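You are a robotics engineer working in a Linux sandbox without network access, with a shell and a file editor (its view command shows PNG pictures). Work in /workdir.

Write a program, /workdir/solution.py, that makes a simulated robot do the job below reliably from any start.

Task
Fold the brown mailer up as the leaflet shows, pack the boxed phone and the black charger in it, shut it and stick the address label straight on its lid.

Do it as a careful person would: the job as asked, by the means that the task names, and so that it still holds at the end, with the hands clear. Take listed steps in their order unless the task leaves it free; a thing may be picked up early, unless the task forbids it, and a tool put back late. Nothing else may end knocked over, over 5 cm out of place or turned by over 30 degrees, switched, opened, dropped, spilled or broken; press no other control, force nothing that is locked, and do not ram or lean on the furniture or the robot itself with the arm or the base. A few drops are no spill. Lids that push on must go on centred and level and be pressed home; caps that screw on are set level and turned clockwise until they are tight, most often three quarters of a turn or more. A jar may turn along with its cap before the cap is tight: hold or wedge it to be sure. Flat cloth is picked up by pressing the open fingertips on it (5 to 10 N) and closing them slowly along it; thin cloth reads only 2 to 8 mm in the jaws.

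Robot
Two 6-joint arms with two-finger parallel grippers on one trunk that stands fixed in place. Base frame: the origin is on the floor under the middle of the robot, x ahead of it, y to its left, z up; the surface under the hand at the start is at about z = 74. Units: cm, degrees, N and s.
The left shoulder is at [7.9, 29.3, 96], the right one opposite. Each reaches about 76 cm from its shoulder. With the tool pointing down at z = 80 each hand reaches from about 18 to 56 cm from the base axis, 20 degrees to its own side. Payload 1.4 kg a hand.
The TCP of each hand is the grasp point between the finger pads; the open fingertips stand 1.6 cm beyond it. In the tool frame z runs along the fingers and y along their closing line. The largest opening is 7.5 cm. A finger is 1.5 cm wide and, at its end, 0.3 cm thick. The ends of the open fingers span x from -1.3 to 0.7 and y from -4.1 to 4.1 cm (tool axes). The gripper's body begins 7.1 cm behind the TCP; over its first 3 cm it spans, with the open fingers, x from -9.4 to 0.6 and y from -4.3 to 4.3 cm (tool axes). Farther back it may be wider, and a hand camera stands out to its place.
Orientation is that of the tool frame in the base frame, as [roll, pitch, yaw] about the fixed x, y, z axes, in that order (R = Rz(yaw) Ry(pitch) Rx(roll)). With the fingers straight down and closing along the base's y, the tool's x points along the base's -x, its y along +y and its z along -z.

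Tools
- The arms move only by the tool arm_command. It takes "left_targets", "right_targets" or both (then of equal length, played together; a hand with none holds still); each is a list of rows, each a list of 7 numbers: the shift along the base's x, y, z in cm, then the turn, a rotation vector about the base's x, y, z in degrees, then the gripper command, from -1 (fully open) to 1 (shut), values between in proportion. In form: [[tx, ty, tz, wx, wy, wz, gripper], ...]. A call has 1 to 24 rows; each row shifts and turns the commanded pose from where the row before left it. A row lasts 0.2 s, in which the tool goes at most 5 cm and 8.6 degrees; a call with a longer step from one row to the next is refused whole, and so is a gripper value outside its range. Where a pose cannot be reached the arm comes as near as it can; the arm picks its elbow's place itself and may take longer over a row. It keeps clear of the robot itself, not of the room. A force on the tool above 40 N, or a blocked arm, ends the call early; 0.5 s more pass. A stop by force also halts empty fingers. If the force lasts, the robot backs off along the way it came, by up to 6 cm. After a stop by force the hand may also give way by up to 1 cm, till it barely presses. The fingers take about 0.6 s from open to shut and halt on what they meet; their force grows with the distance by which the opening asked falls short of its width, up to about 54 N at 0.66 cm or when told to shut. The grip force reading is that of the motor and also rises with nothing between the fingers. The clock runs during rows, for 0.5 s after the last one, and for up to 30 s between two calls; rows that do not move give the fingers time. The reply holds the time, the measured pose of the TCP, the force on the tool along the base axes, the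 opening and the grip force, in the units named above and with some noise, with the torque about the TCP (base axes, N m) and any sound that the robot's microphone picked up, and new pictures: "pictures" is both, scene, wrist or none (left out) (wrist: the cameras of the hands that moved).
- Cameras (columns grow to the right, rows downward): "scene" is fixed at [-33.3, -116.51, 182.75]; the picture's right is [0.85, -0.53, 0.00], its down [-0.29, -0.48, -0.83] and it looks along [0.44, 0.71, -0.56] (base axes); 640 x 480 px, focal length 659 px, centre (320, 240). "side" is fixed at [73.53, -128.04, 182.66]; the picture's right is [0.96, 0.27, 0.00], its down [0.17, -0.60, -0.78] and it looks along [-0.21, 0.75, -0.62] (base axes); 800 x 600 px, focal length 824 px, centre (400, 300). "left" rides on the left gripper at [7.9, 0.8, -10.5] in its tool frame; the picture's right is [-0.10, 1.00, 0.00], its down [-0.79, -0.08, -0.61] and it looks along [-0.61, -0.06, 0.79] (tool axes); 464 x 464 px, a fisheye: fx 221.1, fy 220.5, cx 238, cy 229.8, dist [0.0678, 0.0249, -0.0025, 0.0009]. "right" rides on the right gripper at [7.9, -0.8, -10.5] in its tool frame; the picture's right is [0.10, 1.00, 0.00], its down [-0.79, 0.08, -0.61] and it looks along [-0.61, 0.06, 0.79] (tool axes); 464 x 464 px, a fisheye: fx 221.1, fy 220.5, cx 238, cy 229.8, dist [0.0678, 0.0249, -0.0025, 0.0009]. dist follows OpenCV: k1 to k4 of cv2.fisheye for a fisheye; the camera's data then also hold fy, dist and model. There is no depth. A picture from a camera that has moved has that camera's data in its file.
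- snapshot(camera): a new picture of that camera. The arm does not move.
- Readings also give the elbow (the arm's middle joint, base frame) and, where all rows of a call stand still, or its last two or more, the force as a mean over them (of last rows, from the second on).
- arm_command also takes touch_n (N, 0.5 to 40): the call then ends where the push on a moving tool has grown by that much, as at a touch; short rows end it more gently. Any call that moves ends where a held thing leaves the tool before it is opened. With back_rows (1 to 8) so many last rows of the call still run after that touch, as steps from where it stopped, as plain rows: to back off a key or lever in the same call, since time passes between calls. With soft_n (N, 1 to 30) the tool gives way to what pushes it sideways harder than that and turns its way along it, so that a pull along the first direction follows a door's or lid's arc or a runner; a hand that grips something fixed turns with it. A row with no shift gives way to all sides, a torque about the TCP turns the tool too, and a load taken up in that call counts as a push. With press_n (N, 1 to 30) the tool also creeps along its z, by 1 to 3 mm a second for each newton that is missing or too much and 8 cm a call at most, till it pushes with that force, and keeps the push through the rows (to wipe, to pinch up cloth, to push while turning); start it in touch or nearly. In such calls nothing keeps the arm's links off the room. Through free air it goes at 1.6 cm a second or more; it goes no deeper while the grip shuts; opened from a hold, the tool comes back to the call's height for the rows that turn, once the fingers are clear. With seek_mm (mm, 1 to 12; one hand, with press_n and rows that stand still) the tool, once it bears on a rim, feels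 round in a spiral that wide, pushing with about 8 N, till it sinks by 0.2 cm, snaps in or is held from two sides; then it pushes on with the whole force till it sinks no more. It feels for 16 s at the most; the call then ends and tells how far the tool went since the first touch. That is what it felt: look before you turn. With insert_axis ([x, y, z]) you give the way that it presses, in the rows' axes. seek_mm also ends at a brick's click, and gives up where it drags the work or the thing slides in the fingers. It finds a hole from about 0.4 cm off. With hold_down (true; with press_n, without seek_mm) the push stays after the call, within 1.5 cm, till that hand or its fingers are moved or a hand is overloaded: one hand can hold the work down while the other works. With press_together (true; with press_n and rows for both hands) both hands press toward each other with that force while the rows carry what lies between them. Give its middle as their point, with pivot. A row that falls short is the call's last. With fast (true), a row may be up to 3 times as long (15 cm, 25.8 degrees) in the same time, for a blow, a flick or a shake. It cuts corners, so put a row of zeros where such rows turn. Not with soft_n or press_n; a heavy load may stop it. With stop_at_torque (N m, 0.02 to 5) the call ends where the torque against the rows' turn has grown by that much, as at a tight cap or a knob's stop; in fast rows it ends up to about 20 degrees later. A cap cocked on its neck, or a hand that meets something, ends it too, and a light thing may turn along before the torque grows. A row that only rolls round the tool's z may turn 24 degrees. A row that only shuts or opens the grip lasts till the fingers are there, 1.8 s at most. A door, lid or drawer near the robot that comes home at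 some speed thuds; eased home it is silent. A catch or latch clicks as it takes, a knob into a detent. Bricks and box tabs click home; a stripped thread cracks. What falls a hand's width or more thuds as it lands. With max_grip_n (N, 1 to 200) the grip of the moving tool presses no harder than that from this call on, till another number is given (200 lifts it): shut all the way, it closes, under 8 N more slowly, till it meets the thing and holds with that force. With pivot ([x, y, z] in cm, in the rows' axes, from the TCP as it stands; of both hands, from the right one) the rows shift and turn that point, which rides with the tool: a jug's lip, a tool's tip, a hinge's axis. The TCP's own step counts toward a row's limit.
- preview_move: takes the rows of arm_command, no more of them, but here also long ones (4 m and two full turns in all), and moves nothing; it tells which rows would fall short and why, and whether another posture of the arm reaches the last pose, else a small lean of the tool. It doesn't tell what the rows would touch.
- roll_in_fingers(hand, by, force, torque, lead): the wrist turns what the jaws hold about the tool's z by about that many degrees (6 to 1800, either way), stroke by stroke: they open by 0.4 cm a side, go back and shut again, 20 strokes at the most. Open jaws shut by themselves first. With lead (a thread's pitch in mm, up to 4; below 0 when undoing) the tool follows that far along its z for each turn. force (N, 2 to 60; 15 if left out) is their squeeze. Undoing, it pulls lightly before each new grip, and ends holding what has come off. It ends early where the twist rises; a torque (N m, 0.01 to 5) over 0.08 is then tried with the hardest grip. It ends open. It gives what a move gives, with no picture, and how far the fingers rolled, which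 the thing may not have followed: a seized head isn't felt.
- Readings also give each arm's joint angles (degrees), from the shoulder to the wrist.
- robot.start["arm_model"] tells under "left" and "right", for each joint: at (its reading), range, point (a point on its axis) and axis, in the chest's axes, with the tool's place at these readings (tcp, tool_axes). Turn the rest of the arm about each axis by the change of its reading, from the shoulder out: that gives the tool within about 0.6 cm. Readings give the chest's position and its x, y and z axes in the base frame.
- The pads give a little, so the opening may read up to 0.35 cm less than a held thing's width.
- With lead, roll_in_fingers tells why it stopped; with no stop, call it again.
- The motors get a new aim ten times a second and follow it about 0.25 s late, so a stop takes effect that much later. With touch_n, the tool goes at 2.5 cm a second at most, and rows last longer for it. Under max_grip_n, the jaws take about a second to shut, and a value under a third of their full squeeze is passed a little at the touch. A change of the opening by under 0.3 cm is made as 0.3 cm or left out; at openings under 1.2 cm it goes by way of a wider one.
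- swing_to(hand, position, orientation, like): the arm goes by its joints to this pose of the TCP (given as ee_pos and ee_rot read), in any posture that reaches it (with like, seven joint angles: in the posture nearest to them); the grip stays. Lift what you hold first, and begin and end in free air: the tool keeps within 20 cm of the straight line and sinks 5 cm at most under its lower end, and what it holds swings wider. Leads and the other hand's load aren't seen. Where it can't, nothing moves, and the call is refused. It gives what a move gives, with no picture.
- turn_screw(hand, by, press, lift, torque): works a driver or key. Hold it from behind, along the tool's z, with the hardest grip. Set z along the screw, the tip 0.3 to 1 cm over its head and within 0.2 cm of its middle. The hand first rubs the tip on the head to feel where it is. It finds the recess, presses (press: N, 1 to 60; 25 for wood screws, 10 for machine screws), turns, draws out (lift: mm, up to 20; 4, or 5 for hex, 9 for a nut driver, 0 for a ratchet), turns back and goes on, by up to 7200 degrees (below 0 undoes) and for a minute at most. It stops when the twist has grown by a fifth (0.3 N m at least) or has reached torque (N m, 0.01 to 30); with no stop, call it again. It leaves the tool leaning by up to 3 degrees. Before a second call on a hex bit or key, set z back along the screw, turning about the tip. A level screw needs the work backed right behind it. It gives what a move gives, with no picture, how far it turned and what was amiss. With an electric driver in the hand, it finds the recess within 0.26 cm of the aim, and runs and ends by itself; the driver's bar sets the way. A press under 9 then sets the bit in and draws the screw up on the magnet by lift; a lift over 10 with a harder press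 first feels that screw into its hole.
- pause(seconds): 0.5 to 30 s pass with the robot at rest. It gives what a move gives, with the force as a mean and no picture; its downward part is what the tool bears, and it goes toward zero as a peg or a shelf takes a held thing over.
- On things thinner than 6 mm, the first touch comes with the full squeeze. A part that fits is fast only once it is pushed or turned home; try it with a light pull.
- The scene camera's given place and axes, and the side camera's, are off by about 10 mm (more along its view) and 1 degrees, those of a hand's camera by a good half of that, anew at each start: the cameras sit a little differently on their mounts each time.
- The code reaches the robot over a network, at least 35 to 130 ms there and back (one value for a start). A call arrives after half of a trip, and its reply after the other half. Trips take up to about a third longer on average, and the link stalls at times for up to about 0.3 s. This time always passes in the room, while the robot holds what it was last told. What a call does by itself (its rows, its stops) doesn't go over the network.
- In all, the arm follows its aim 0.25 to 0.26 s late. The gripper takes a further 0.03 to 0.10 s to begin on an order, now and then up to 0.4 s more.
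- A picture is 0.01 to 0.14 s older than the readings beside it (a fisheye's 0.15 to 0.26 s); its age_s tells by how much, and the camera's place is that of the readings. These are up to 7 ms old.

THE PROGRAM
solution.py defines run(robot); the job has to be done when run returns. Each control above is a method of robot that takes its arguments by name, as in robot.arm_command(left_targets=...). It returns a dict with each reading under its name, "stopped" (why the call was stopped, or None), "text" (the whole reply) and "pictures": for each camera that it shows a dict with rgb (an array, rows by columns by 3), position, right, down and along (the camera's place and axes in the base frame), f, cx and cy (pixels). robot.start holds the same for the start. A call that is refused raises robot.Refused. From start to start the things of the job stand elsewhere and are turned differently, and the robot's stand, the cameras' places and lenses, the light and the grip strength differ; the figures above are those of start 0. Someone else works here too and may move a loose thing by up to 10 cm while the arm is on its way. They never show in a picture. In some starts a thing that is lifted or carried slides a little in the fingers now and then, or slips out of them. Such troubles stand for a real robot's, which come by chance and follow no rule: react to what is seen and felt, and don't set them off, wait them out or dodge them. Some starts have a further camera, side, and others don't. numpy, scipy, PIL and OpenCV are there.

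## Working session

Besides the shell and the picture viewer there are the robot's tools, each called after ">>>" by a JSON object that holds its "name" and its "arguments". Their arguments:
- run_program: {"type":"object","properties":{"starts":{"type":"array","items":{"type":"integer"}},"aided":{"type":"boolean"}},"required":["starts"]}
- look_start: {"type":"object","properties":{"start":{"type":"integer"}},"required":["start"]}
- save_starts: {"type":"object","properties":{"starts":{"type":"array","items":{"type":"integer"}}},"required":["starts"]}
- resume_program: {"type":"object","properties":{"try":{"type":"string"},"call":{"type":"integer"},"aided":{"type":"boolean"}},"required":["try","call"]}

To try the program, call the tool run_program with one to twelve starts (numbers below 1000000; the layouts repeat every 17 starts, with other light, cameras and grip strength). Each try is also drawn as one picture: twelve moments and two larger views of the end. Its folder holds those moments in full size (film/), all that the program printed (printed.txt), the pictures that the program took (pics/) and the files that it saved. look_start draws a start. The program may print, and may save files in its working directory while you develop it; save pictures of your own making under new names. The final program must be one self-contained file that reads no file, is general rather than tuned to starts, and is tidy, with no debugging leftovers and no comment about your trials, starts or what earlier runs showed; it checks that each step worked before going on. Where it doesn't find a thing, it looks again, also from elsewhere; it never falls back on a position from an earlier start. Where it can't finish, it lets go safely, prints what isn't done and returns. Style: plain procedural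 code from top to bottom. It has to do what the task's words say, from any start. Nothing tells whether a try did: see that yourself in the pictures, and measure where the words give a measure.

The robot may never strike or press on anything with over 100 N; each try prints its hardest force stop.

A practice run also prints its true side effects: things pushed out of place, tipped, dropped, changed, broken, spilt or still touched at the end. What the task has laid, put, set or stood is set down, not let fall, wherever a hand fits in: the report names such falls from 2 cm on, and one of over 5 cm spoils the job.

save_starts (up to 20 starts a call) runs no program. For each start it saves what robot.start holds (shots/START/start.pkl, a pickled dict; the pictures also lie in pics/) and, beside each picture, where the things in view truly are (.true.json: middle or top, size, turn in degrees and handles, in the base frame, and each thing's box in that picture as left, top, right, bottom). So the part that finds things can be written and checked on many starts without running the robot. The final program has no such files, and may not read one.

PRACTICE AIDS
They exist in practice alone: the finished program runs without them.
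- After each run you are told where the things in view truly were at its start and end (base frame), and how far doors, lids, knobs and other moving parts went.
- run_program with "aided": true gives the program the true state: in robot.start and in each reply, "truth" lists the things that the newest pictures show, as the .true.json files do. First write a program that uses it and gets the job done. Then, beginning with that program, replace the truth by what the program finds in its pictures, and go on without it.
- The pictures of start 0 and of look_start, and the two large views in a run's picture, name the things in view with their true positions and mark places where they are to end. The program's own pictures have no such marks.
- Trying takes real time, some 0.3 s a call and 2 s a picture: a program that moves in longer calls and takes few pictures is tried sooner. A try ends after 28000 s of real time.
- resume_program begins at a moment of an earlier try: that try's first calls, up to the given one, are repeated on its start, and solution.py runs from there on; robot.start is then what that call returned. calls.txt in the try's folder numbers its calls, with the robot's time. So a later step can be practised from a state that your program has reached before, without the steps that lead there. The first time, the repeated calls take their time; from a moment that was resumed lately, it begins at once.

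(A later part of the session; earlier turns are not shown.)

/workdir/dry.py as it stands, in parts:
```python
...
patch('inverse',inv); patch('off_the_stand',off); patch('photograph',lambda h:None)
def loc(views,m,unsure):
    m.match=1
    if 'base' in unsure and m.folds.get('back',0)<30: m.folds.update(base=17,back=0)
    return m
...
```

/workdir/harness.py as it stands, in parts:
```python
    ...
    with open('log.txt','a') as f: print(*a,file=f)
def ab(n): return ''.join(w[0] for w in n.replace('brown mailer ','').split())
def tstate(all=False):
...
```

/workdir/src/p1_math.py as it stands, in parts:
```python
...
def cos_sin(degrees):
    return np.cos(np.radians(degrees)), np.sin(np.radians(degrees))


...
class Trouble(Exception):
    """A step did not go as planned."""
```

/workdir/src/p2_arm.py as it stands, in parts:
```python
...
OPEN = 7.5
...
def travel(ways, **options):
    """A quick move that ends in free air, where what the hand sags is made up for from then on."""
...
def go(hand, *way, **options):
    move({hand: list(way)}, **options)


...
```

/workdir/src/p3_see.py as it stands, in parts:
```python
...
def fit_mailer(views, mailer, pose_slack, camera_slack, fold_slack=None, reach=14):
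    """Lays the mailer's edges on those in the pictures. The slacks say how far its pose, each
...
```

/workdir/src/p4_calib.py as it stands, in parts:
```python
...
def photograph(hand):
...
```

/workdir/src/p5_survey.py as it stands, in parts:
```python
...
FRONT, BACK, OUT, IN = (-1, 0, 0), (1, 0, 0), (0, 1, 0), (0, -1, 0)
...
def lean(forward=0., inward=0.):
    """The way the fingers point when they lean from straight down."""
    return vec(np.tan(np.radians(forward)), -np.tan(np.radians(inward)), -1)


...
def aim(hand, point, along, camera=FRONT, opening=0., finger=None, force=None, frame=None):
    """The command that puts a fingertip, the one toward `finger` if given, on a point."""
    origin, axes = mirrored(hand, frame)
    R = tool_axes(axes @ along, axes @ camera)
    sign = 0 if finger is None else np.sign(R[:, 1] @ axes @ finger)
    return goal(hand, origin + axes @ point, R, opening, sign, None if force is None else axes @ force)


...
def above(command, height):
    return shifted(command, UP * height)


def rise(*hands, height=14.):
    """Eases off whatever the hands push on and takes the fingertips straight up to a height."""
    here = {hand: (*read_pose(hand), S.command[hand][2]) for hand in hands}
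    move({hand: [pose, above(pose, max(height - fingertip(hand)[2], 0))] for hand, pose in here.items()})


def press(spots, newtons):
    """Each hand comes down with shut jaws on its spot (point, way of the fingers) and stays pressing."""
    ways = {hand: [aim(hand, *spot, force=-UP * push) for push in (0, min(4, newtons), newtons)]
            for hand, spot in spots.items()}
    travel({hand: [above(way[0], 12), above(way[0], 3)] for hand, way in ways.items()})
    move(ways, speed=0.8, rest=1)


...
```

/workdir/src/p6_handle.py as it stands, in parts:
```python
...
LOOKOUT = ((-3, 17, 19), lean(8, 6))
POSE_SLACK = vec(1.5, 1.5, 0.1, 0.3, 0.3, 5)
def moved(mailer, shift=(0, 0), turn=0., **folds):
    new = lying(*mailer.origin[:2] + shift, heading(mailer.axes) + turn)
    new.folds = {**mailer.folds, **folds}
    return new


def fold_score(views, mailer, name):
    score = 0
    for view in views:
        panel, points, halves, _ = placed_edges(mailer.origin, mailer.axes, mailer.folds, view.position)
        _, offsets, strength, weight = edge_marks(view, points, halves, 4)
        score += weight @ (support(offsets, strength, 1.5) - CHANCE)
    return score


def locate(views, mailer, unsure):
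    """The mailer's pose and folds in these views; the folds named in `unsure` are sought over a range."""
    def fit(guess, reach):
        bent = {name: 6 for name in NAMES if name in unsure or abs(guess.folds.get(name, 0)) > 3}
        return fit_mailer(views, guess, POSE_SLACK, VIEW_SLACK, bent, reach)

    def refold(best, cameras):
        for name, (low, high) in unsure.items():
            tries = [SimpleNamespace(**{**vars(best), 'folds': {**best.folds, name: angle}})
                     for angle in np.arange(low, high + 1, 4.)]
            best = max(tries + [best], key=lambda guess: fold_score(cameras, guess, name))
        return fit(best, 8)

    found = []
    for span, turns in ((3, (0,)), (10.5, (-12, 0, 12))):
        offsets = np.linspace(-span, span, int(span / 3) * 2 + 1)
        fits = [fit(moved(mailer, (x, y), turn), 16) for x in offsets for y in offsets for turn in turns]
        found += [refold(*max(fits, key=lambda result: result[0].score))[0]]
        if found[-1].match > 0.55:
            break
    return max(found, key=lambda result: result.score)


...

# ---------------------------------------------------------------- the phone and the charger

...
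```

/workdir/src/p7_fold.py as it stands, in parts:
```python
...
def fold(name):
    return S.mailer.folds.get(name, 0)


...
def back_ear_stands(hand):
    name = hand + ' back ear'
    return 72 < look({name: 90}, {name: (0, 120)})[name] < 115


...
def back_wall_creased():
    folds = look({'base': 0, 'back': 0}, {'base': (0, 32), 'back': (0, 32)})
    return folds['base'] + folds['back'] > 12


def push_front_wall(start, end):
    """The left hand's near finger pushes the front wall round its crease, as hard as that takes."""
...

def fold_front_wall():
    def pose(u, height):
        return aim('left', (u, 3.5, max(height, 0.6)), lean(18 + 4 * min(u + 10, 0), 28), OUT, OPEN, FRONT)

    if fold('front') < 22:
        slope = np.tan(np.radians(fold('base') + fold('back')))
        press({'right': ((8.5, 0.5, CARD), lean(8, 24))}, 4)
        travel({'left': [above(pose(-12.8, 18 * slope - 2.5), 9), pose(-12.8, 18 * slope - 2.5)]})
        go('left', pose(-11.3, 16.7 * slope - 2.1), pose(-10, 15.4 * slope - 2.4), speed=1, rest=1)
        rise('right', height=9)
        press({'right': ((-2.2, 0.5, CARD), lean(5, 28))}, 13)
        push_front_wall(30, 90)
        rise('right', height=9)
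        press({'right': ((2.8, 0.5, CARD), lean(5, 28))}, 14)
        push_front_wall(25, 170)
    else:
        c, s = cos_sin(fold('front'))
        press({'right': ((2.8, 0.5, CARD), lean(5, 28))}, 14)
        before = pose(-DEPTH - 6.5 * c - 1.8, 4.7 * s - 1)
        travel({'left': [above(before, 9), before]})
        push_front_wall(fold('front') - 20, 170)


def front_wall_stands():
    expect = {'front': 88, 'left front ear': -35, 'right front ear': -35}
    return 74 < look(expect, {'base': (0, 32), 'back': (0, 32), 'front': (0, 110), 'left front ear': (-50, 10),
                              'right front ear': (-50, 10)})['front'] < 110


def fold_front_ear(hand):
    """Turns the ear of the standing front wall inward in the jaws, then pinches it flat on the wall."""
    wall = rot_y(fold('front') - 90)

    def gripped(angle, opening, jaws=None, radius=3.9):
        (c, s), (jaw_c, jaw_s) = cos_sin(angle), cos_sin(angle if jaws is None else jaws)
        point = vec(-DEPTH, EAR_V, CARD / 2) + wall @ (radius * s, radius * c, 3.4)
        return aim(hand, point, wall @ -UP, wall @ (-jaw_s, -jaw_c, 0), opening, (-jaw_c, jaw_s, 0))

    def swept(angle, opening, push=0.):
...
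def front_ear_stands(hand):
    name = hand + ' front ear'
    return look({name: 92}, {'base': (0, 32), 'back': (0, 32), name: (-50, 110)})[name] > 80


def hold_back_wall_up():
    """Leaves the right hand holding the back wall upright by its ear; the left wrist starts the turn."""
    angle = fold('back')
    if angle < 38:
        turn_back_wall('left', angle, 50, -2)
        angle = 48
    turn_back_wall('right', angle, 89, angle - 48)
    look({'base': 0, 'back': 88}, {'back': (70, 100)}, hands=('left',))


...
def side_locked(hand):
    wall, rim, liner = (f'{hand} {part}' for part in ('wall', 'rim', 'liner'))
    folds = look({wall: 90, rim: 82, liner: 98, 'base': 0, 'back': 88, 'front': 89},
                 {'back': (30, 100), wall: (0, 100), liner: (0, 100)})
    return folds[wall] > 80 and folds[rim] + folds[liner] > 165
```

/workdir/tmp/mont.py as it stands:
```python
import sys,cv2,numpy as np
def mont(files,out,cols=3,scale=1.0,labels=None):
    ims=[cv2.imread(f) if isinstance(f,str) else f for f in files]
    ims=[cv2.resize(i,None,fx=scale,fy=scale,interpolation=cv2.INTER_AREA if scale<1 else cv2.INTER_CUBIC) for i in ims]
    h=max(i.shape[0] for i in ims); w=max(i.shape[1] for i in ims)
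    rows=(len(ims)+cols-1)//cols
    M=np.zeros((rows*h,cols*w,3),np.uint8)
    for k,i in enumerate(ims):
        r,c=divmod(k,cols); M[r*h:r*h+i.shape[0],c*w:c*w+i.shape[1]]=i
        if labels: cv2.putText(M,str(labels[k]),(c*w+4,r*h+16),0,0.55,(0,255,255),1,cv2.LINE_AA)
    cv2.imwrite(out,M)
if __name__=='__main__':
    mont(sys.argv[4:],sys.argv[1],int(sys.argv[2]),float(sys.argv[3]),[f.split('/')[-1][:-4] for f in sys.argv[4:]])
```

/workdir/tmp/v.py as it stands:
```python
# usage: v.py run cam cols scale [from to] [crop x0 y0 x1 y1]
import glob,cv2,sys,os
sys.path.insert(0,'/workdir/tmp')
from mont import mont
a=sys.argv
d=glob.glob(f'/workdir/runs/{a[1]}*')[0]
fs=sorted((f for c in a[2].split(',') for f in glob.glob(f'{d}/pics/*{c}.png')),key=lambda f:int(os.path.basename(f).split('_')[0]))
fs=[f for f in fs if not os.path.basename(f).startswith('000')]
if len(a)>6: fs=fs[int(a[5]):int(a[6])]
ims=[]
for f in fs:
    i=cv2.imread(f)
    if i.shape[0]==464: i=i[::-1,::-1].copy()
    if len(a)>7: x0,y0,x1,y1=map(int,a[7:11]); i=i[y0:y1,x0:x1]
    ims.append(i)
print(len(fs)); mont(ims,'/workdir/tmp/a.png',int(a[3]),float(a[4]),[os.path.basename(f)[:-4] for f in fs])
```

>>> {"name": "resume_program", "arguments": {"try": "085_start19", "call": 154, "aided": true}}

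```text
start 19: the program ran to its end; ended at 443 s after 217 calls; force stops 0; side effects: none; picture: runs/087_start19/film.png
truly, at the start (base frame, cm): brown mailer middle [29.8, 4.7, 74.1], turned -93.0 degrees; boxed phone middle [43.1, -32.0, 74.8], turned 93.0 degrees; brown mailer inside top [30.2, 4.7, 74.3], turned -93.0 degrees; black charger middle [24.7, -30.6, 75.0], turned 38.0 degrees; address label middle [39.6, 27.2, 81.5], turned -55.0 degrees; brown mailer right inner wall middle [28.8, -15.5, 74.1], turned to 0.0 degrees (shut 90.0, open 0.0); brown mailer right wall top middle [29.0, -12.0, 74.1], turned to 0.0 degrees (shut 90.0, open 0.0); brown mailer right back ear middle [37.7, -7.6, 74.1], turned to 0.0 degrees (shut 90.0, open 0.0); brown mailer front wall middle [21.1, 5.1, 74.1], turned to 0.0 degrees (shut 90.0, open 0.0); brown mailer right outer wall middle [29.2, -8.4, 74.1], turned to -0.0 degrees (shut 90.0, open 0.0); brown mailer right lid wing middle [46.4, -7.2, 74.1], turned to 0.0 degrees (shut 90.0, open 0.0); brown mailer left front ear middle [21.8, 17.0, 74.1], turned to -0.0 degrees (shut 90.0, open 0.0); brown mailer left outer wall middle [30.4, 17.8, 74.1], turned to -0.0 degrees (shut 90.0, open 0.0); brown mailer back wall middle [38.4, 4.3, 74.1], turned to -0.0 degrees (shut 90.0, open 0.0); brown mailer right front ear middle [20.7, -6.8, 74.1], turned to -0.0 degrees (shut 90.0, open 0.0); brown mailer left wall top middle [30.5, 21.4, 74.1], turned to 0.0 degrees (shut 90.0, open 0.0)
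truly, at the end (base frame, cm): brown mailer middle [35.9, -1.5, 75.1], turned -95.0 degrees; boxed phone middle [47.6, -31.1, 74.8], turned 0.0 degrees; brown mailer inside top [36.3, -1.6, 75.2], turned -95.0 degrees; black charger middle [36.0, -34.0, 75.0], turned 3.0 degrees; address label middle [39.6, 27.2, 81.5], turned -55.0 degrees; brown mailer left front ear middle [28.6, 11.1, 76.7], turned to 0.0 degrees (shut 90.0, open 0.0); brown mailer right front ear middle [26.5, -12.6, 76.7], turned to 0.0 degrees (shut 90.0, open 0.0); brown mailer left wall top middle [37.4, 15.1, 75.2], turned to 0.5 degrees (shut 90.0, open 0.0); brown mailer left inner wall middle [37.8, 18.6, 75.2], turned to 0.4 degrees (shut 90.0, open 0.0); brown mailer right wall top middle [34.4, -18.2, 75.2], turned to -0.1 degrees (shut 90.0, open 0.0); brown mailer left outer wall middle [37.1, 11.5, 75.1], turned to 0.1 degrees (shut 90.0, open 0.0); brown mailer right inner wall middle [34.0, -21.7, 75.2], turned to -0.0 degrees (shut 90.0, open 0.0); brown mailer right outer wall middle [34.7, -14.6, 75.2], turned to 0.6 degrees (shut 90.0, open 0.0); brown mailer left back ear middle [44.7, 7.1, 77.0], turned to 92.3 degrees (shut 90.0, open 0.0); brown mailer right back ear middle [43.0, -11.7, 77.0], turned to 90.5 degrees (shut 90.0, open 0.0); label feeder middle [42.6, 29.3, 77.7], turned -55.0 degrees
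truly, parts that move: brown mailer right inner wall turns from 90 (shut) to 0 (open) degrees: 0 at the start, 0 to 0 on the way, -0 at the end; brown mailer right wall top turns from 90 (shut) to 0 (open) degrees: 0 at the start, -0.1 to 0 on the way, -0.1 at the end; brown mailer right back ear turns from 90 (shut) to 0 (open) degrees: 0 at the start, 0 to 172 on the way, 90.5 at the end; brown mailer front wall turns from 90 (shut) to 0 (open) degrees: 0 at the start, -0.7 to 10.2 on the way, 0 at the end; brown mailer right outer wall turns from 90 (shut) to 0 (open) degrees: -0 at the start, -0 to 1 on the way, 0.6 at the end; brown mailer right lid wing turns from 90 (shut) to 0 (open) degrees: 0 at the start, 0 to 0.6 on the way, 0.5 at the end; brown mailer left front ear turns from 90 (shut) to 0 (open) degrees: -0 at the start, -0 to -0 on the way, 0 at the end; brown mailer left outer wall turns from 90 (shut) to 0 (open) degrees: -0 at the start, -0 to 1.2 on the way, 0.1 at the end
TROUBLE fold the front wall it failed four times
end fold the front wall M(35.9,-1.5,-5,t10) bw=19 lbe=92 rbe=90
```

```bash
cd /workdir; head -34 runs/087_start19/log.txt | sed 's/  */ /g; s/lbe.*//' | cut -c1-200; python tmp/v.py 087 side 4 1.0 0 12 230 150 560 440
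```

```text
resumed 6 0.0
== 6 fold the front wall @155
#156 fold_front_wall:108>press:50 L[-3. 17.1 18.7] w0.0 F[1 0 0] R[8.8 0.5 3.4] w0.0 F[1 0 0] M(32.6,-2.3,-1,t0) bw=20 
#158 fold_front_wall:108>press:51 L[-3. 17.1 18.7] w0.0 F[ 2 -1 1] R[8.5 0.6 0.5] w0.0 F[0 0 6] M(33.0,-2.3,-1,t20) bw=20 
#160 fold_front_wall:109 L[-9.6 3.3 4.8] w7.5 F[0 0 2] R[8.5 0.6 0.5] w0.0 F[-1 -1 6] M(33.0,-2.3,-1,t20) bw=20 
#162 fold_front_wall:110 L[-6.6 3.4 4.5] w7.5 F[0 2 1] R[8.5 0.6 0.5] w0.0 F[-1 -1 6] M(33.0,-2.3,-1,t20) bw=20 
#164 fold_front_wall:111>rise:43 L[-6.6 3.4 4.5] w7.5 F[ 0 -1 2] R[8.1 0.8 8.4] w0.0 F[ 0 0 -1] M(33.0,-2.3,-1,t20) bw=20 
#166 fold_front_wall:112>press:50 L[-6.7 3.7 4.3] w7.5 F[0 0 2] R[-1.9 0.3 3.6] w0.0 F[ 0 -1 1] M(33.0,-2.3,-1,t20) bw=20 
#168 fold_front_wall:112>press:51 L[-6.9 3.9 4.1] w7.5 F[-1 0 1] R[-2.3 0.7 0.3] w0.0 F[ 0 -2 17] M(33.4,-1.8,-4,t0) bw=19 
#170 fold_front_wall:113>push_front_wall:91 L[-5. 3.1 5. ] w7.5 F[ 0 -1 0] R[-2.3 0.7 0.3] w0.0 F[ 1 -2 16] M(33.4,-1.8,-4,t0) bw=19 
#172 fold_front_wall:113>push_front_wall:91 L[-4.2 3.7 5.4] w7.5 F[-2 1 -1] R[-2.3 0.7 0.3] w0.0 F[-1 -2 16] M(33.4,-1.8,-4,t0) bw=19 
#174 fold_front_wall:113>push_front_wall:91 L[-2.8 3.5 6.2] w7.2 F[-3 3 0] R[-2.3 0.7 0.3] w0.0 F[ 0 -1 17] M(33.4,-1.8,-4,t0) bw=19 
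#176 fold_front_wall:113>push_front_wall:91 L[-1.9 3.6 6.2] w7.2 F[-2 3 1] R[-2.3 0.7 0.3] w0.0 F[ 0 -2 15] M(33.4,-1.8,-4,t0) bw=19 
#178 fold_front_wall:113>push_front_wall:99 L[-5.8 3.6 4.2] w7.2 F[0 0 3] R[-2.3 0.7 0.3] w0.0 F[ 0 -1 16] M(33.4,-1.8,-4,t0) bw=19 
#180 fold_front_wall:114>rise:43 L[-5.7 3.5 4.3] w7.2 F[0 0 2] R[-3.1 1.4 8. ] w0.0 F[ 0 0 -2] M(33.4,-1.8,-4,t8) bw=18 
#182 fold_front_wall:115>press:50 L[-5.7 3.5 4.3] w7.2 F[0 1 2] R[2.7 0.6 3.8] w0.0 F[ 0 -1 2] M(33.4,-1.8,-4,t8) bw=18 
#184 fold_front_wall:115>press:51 L[-5.8 3.5 4.2] w7.2 F[0 1 1] R[2.6 0.7 0.2] w0.0 F[ 0 0 16] M(33.4,-1.8,-4,t0) bw=18 
#186 fold_front_wall:116>push_front_wall:91 L[-5.2 3.3 4.6] w7.2 F[ 1 -1 -2] R[2.6 0.7 0.2] w0.0 F[-1 -1 18] M(33.4,-1.8,-4,t0) bw=18 
#188 fold_front_wall:116>push_front_wall:91 L[-4.3 3.6 5.2] w7.2 F[-1 -1 -2] R[2.5 0.7 0.2] w0.0 F[-1 -2 16] M(33.4,-1.8,-4,t0) bw=18 
#190 fold_front_wall:116>push_front_wall:91 L[-3. 3.4 6. ] w7.2 F[-2 1 0] R[2.5 0.7 0.2] w0.0 F[-2 -1 17] M(33.4,-1.8,-4,t0) bw=18 
#192 fold_front_wall:116>push_front_wall:91 L[-1.5 3.5 6.1] w7.0 F[-2 2 0] R[2.5 0.7 0.2] w0.0 F[ 0 -1 16] M(33.4,-1.8,-4,t0) bw=18 
#194 fold_front_wall:116>push_front_wall:91 L[-0.1 3.7 5.4] w6.7 F[-3 2 1] R[2.5 0.7 0.2] w0.0 F[ 0 -2 16] M(33.4,-1.8,-4,t0) bw=18 
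#196 fold_front_wall:116>push_front_wall:91 L[1.2 3.7 4.3] w6.7 F[0 0 0] R[2.5 0.7 0.2] w0.0 F[-1 -1 16] M(33.4,-1.8,-4,t0) bw=18 
#198 fold_front_wall:116>push_front_wall:91 L[1.9 3.8 3. ] w6.3 F[-1 2 0] R[2.5 0.6 0.2] w0.0 F[-1 -1 17] M(33.4,-1.8,-4,t0) bw=18 
#200 fold_front_wall:116>push_front_wall:91 L[2.2 4. 1.5] w6.0 F[-2 0 0] R[2.5 0.7 0.2] w0.0 F[-1 -1 16] M(33.4,-1.8,-4,t0) bw=18 
#202 fold_front_wall:116>push_front_wall:98 L[1.7 4.5 0.6] w6.0 F[-4 1 15] R[2.5 0.6 0.2] w0.0 F[ 0 -1 17] M(33.4,-1.8,-4,t0) bw=18 
#204 fold_front_wall:116>push_front_wall:99 L[-3.2 3.8 5.5] w7.0 F[ 2 -2 -1] R[2.5 0.6 0.2] w0.0 F[-1 -2 16] M(33.4,-1.8,-4,t0) bw=18 
#206 look:52>rise:43 L[-3.5 4. 13.1] w7.0 F[ 1 0 -2] R[ 1.9 0.9 13.1] w0.0 F[ 0 0 -1] 
#207 front_wall_stands:127>look:54 L[-3.2 17.2 18.4] w0.0 F[ 0 1 -1] R[-3. 17.2 18.5] w0.0 F[2 1 0] M(33.7,-1.8,-4,t18) bw=18 
 LOOK 34.6,-1.7,-3 z-0.0 m0.54 b=11 
#211 fold_front_wall:108>press:50 L[-5.5 16.4 18.5] w0.0 F[-1 1 0] R[8.5 0.5 3.5] w0.0 F[0 0 0] M(33.7,-1.8,-4,t18) bw=18 
#213 fold_front_wall:108>press:51 L[-5.5 16.5 18.5] w0.0 F[-1 0 0] R[8.4 0.6 0.5] w0.0 F[0 0 6] M(33.7,-1.8,-4,t19) bw=18 
#215 fold_front_wall:109 L[-9. 3.6 1.9] w7.5 F[2 0 1] R[8.4 0.5 0.5] w0.0 F[2 0 6] M(33.5,-1.8,-4,t9) bw=9 
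#217 fold_front_wall:110 L[-8.1 3.7 1.4] w7.5 F[-2 2 8] R[8.4 0.5 0.5] w0.0 F[0 1 6] M(33.5,-1.7,-4,t8) bw=8 
12
```

View /workdir/tmp/a.png

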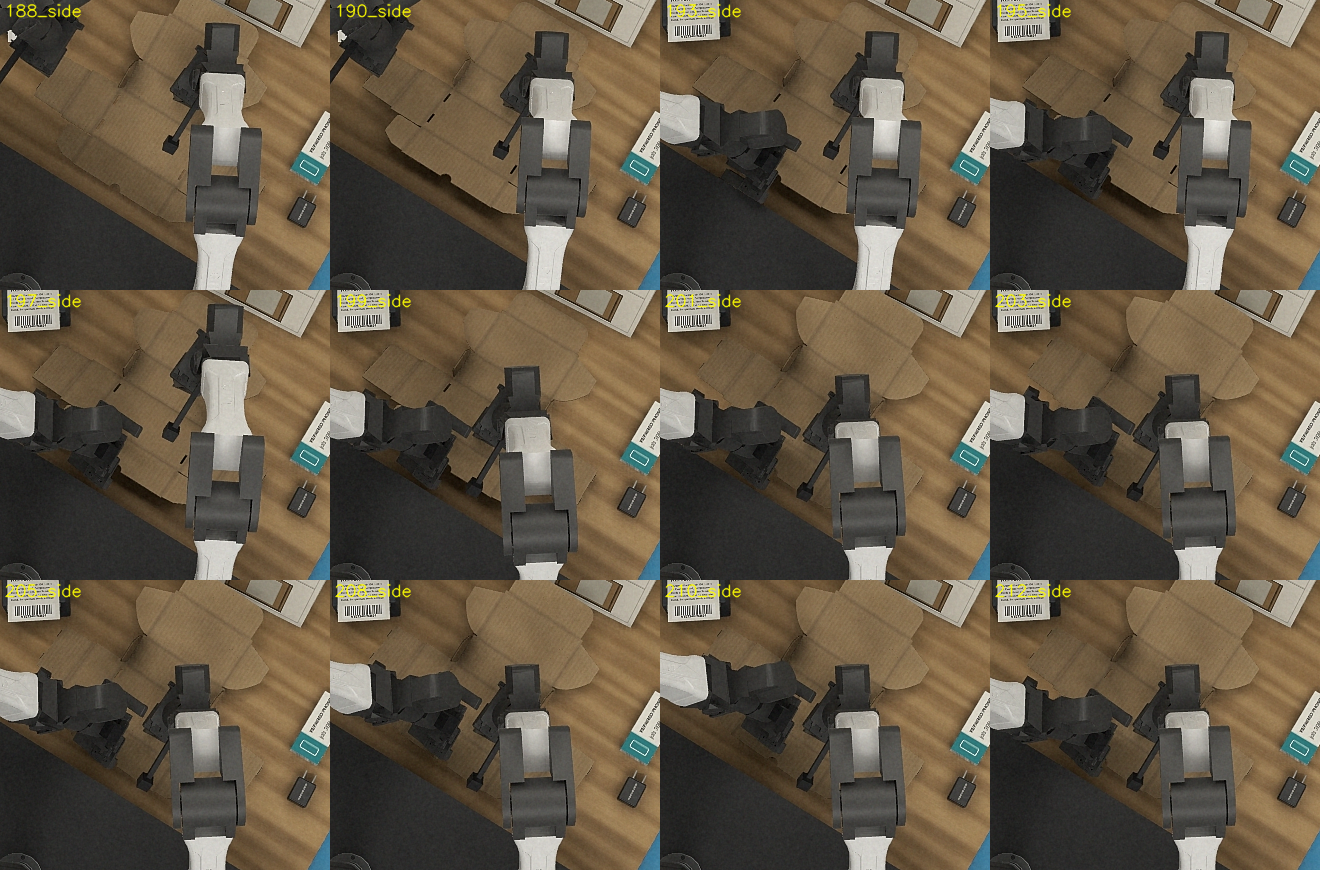

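```bash
cd /workdir; python - <<'E'
p='src/p7_fold.py'; s=open(p).read()
i=s.index('def fold_front_wall():'); j=s.index('def fold_front_ear(')
s=s[:i]+'''def fold_front_wall():
    """Pressing the creased back wall down tips the front up, and a finger goes under the front wall."""
    def pose(u, height, tilt):
        return aim('left', (u, 3.5, max(height, 0.6)), lean(tilt, 28), OUT, OPEN, FRONT)

    def on_base(angle, push=0.):
        c, s = cos_sin(angle)
        return aim('right', (DEPTH - 7.6 * c, 0.5, CARD + 7.6 * s), lean(5, 28), force=-UP * push)

    if fold('front') < 22:
        tipped = fold('base') + fold('back')
        c, s = cos_sin(tipped)
        edge, top = DEPTH - 17.3 * c, 17.3 * s
        press({'right': ((8.5, 0.5, CARD), lean(8, 24))}, 4)
        travel({'left': [above(pose(edge - 2, top - 3, 7), 9), pose(edge - 2, top - 3, 7)]})
        go('left', pose(edge, top - 3.3, 18), pose(edge + 1.9, top - 3.7, 28), speed=1, rest=1)
        rise('right', height=7)
        travel({'right': [above(on_base(tipped), 5), above(on_base(tipped), 1.5)]})
        go('right', on_base(tipped), on_base(tipped / 2, 3), on_base(0, 7), on_base(0, 13), speed=0.8, rest=1)
        push_front_wall(30, 90)
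        rise('right', height=9)
        press({'right': ((2.8, 0.5, CARD), lean(5, 28))}, 14)
        push_front_wall(25, 170)
    else:
        c, s = cos_sin(fold('front'))
        press({'right': ((2.8, 0.5, CARD), lean(5, 28))}, 14)
        before = pose(-DEPTH - 6.5 * c - 1.8, 4.7 * s - 1, 12)
        travel({'left': [above(before, 9), before]})
        push_front_wall(fold('front') - 20, 170)


def front_wall_stands():
    ears = {hand + ' front ear': (-50, 10) for hand in HANDS}
    folds = look([{'front': 88, **dict.fromkeys(ears, -35)}, {'front': 40}], {'front': (0, 110), **ears})
    return 74 < folds['front'] < 110


'''+s[j:]
s=s.replace("look({name: 90}, {name: (0, 120)})","look([{name: 90}], {name: (0, 120)})")
s=s.replace("look({'base': 0, 'back': 0}, {'base': (0, 32), 'back': (0, 32)})","look([{'base': 0, 'back': 19}], {'base': (0, 32), 'back': (0, 32)})")
s=s.replace("look({name: 92}, {'base': (0, 32), 'back': (0, 32), name: (-50, 110)})","look([{name: 92}], {name: (-50, 110)})")
s=s.replace("look({'base': 0, 'back': 88}, {'back': (70, 100)}, hands=('left',))","look([{'base': 0, 'back': 88}], {'back': (70, 100)}, hands=('left',))")
s=s.replace("look({wall: 90, rim: 82, liner: 98, 'base': 0, 'back': 88, 'front': 89},","look([{wall: 90, rim: 82, liner: 98, 'base': 0, 'back': 88, 'front': 89}],")
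open(p,'w').write(s)
p='src/p6_handle.py'; s=open(p).read()
i=s.index('def locate('); j=s.index('# ---------------------------------------------------------------- the phone and')
s=s[:i]+'''def locate(views, guesses, unsure):
    """The mailer's pose and folds in these views; the folds named in `unsure` are sought over a range."""
    def fit(guess, reach):
        bent = {name: 6 for name in NAMES if name in unsure or abs(guess.folds.get(name, 0)) > 3}
        return fit_mailer(views, guess, POSE_SLACK, VIEW_SLACK, bent, reach)

    def refold(best, cameras):
        for name, (low, high) in unsure.items():
            tries = [SimpleNamespace(**{**vars(best), 'folds': {**best.folds, name: angle}})
                     for angle in np.arange(low, high + 1, 4.)]
            best = max(tries + [best], key=lambda guess: fold_score(cameras, guess))
        return fit(best, 8)

    found = []
    for span, turns in ((1.5, (0,)), (4.5, (-8, 0, 8)), (10.5, (-12, 0, 12))):
        offsets = np.arange(-span, span + 1, 3)
        for guess in guesses:
            starts = [guess] + [moved(guess, (x, y), turn) for x in offsets for y in offsets for turn in turns]
            found.append(refold(*max((fit(start, 16) for start in starts), key=lambda result: result[0].score))[0])
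        best = max(found, key=lambda result: result.score)
        if best.match > 0.55:
            break
    return best


def look(outcomes=(), unsure=None, hands=HANDS):
    """Takes the free hands to their lookouts and finds the mailer anew. Each of the outcomes gives folds
    that may have changed. With its back wall creased, the blank rests on that or on its base."""
    guesses = [moved(S.mailer, **folds) for folds in (*outcomes, {})]
    for guess in list(guesses):
        base, back = guess.folds.get('base', 0), guess.folds.get('back', 0)
        if 8 < base + back < 40:
            guesses.append(moved(guess, base=back, back=base))
    rise(*hands)
    for shift in (0, (-3, 3, 3), (3, 2, 2)):
        travel({hand: [aim(hand, vec(*LOOKOUT[0]) + shift, LOOKOUT[1])] for hand in hands})
        found = locate([photograph(hand) for hand in hands], guesses, unsure or {})
        if found.match > 0.45:
            S.mailer = found
            return found.folds
    raise Trouble('the mailer was not found')


'''+s[j:]
s=s.replace("def fold_score(views, mailer, name):","def fold_score(views, mailer):")
open(p,'w').write(s)
p='dry.py'; s=open(p).read()
s=s.replace("def loc(views,m,unsure):\n","def loc(views,ms,unsure):\n    m=ms[0]\n")
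open(p,'w').write(s)
p='harness.py'; s=open(p).read()
s=s.replace("def ab(n): return ''.join","def ab(n): return {'base':'tip','back':'bk','front':'fw','lid':'lid','flap':'flap'}.get(n) or ''.join")
open(p,'w').write(s)
E
python dry.py 6 6 32,-2 33,0 35,0 37,0 40,0 42,0
```

```text
32,-2 fold_front_wall:116 stand 14.0; fold_front_wall:117 stand 12.0; push_front_wall:99 stand 6.0
33,0 fold_front_wall:116 stand 6.0; fold_front_wall:117 stand 6.0
35,0 
37,0 
40,0 
42,0 
```

>>> {"name": "resume_program", "arguments": {"try": "085_start19", "call": 154, "aided": true}}

```text
start 19: the program ran to its end; ended at 461 s after 201 calls; force stops 0; side effects: none; picture: runs/088_start19/film.png
truly, at the start (base frame, cm): brown mailer middle [29.8, 4.7, 74.1], turned -93.0 degrees; boxed phone middle [43.1, -32.0, 74.8], turned 93.0 degrees; brown mailer inside top [30.2, 4.7, 74.3], turned -93.0 degrees; black charger middle [24.7, -30.6, 75.0], turned 38.0 degrees; address label middle [39.6, 27.2, 81.5], turned -55.0 degrees; brown mailer right inner wall middle [28.8, -15.5, 74.1], turned to 0.0 degrees (shut 90.0, open 0.0); brown mailer right wall top middle [29.0, -12.0, 74.1], turned to 0.0 degrees (shut 90.0, open 0.0); brown mailer right back ear middle [37.7, -7.6, 74.1], turned to 0.0 degrees (shut 90.0, open 0.0); brown mailer front wall middle [21.1, 5.1, 74.1], turned to 0.0 degrees (shut 90.0, open 0.0); brown mailer right outer wall middle [29.2, -8.4, 74.1], turned to -0.0 degrees (shut 90.0, open 0.0); brown mailer right lid wing middle [46.4, -7.2, 74.1], turned to 0.0 degrees (shut 90.0, open 0.0); brown mailer left front ear middle [21.8, 17.0, 74.1], turned to -0.0 degrees (shut 90.0, open 0.0); brown mailer left outer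 wall middle [30.4, 17.8, 74.1], turned to -0.0 degrees (shut 90.0, open 0.0); brown mailer back wall middle [38.4, 4.3, 74.1], turned to -0.0 degrees (shut 90.0, open 0.0); brown mailer right front ear middle [20.7, -6.8, 74.1], turned to -0.0 degrees (shut 90.0, open 0.0); brown mailer left wall top middle [30.5, 21.4, 74.1], turned to 0.0 degrees (shut 90.0, open 0.0)
truly, at the end (base frame, cm): brown mailer middle [33.9, -2.1, 75.6], turned -97.0 degrees; boxed phone middle [47.6, -31.1, 74.8], turned 0.0 degrees; brown mailer inside top [34.4, -2.2, 75.6], turned -97.0 degrees; black charger middle [36.0, -34.0, 75.0], turned 3.0 degrees; address label middle [39.6, 27.2, 81.5], turned -55.0 degrees; brown mailer right front ear middle [30.1, -11.6, 80.0], turned to 82.0 degrees (shut 90.0, open 0.0); brown mailer left front ear middle [32.4, 7.2, 80.0], turned to 98.6 degrees (shut 90.0, open 0.0); brown mailer left wall top middle [35.9, 14.4, 75.6], turned to 0.6 degrees (shut 90.0, open 0.0); brown mailer left inner wall middle [36.3, 17.9, 75.6], turned to 0.1 degrees (shut 90.0, open 0.0); brown mailer right wall top middle [32.0, -18.7, 75.6], turned to 0.5 degrees (shut 90.0, open 0.0); brown mailer left outer wall middle [35.5, 10.9, 75.6], turned to -0.0 degrees (shut 90.0, open 0.0); brown mailer right inner wall middle [31.6, -22.2, 75.6], turned to -0.0 degrees (shut 90.0, open 0.0); brown mailer right outer wall middle [32.4, -15.2, 75.6], turned to 0.0 degrees (shut 90.0, open 0.0); brown mailer front wall middle [28.9, -1.6, 80.2], turned to 78.1 degrees (shut 90.0, open 0.0); brown mailer right back ear middle [41.0, -12.5, 76.7], turned to 90.4 degrees (shut 90.0, open 0.0); brown mailer left back ear middle [43.2, 6.2, 76.7], turned to 92.1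 degrees (shut 90.0, open 0.0)
truly, parts that move: brown mailer right inner wall turns from 90 (shut) to 0 (open) degrees: 0 at the start, -0.1 to 0 on the way, -0 at the end; brown mailer right wall top turns from 90 (shut) to 0 (open) degrees: 0 at the start, -0.1 to 0.5 on the way, 0.5 at the end; brown mailer right back ear turns from 90 (shut) to 0 (open) degrees: 0 at the start, 0 to 90.6 on the way, 90.4 at the end; brown mailer front wall turns from 90 (shut) to 0 (open) degrees: 0 at the start, 0 to 160.4 on the way, 78.1 at the end; brown mailer right outer wall turns from 90 (shut) to 0 (open) degrees: -0 at the start, -0.2 to 0.9 on the way, 0 at the end; brown mailer right lid wing turns from 90 (shut) to 0 (open) degrees: 0 at the start, 0 to 0.6 on the way, 0.5 at the end; brown mailer left front ear turns from 90 (shut) to 0 (open) degrees: -0 at the start, -75.3 to 172.1 on the way, 98.6 at the end; brown mailer left outer wall turns from 90 (shut) to 0 (open) degrees: -0 at the start, -0.1 to 1 on the way, -0 at the end
end roll the left side in M(33.9,-2.1,-7,t15) bw=17 fw=78 lbe=92 lfe=99 rbe=90 rfe=82
```

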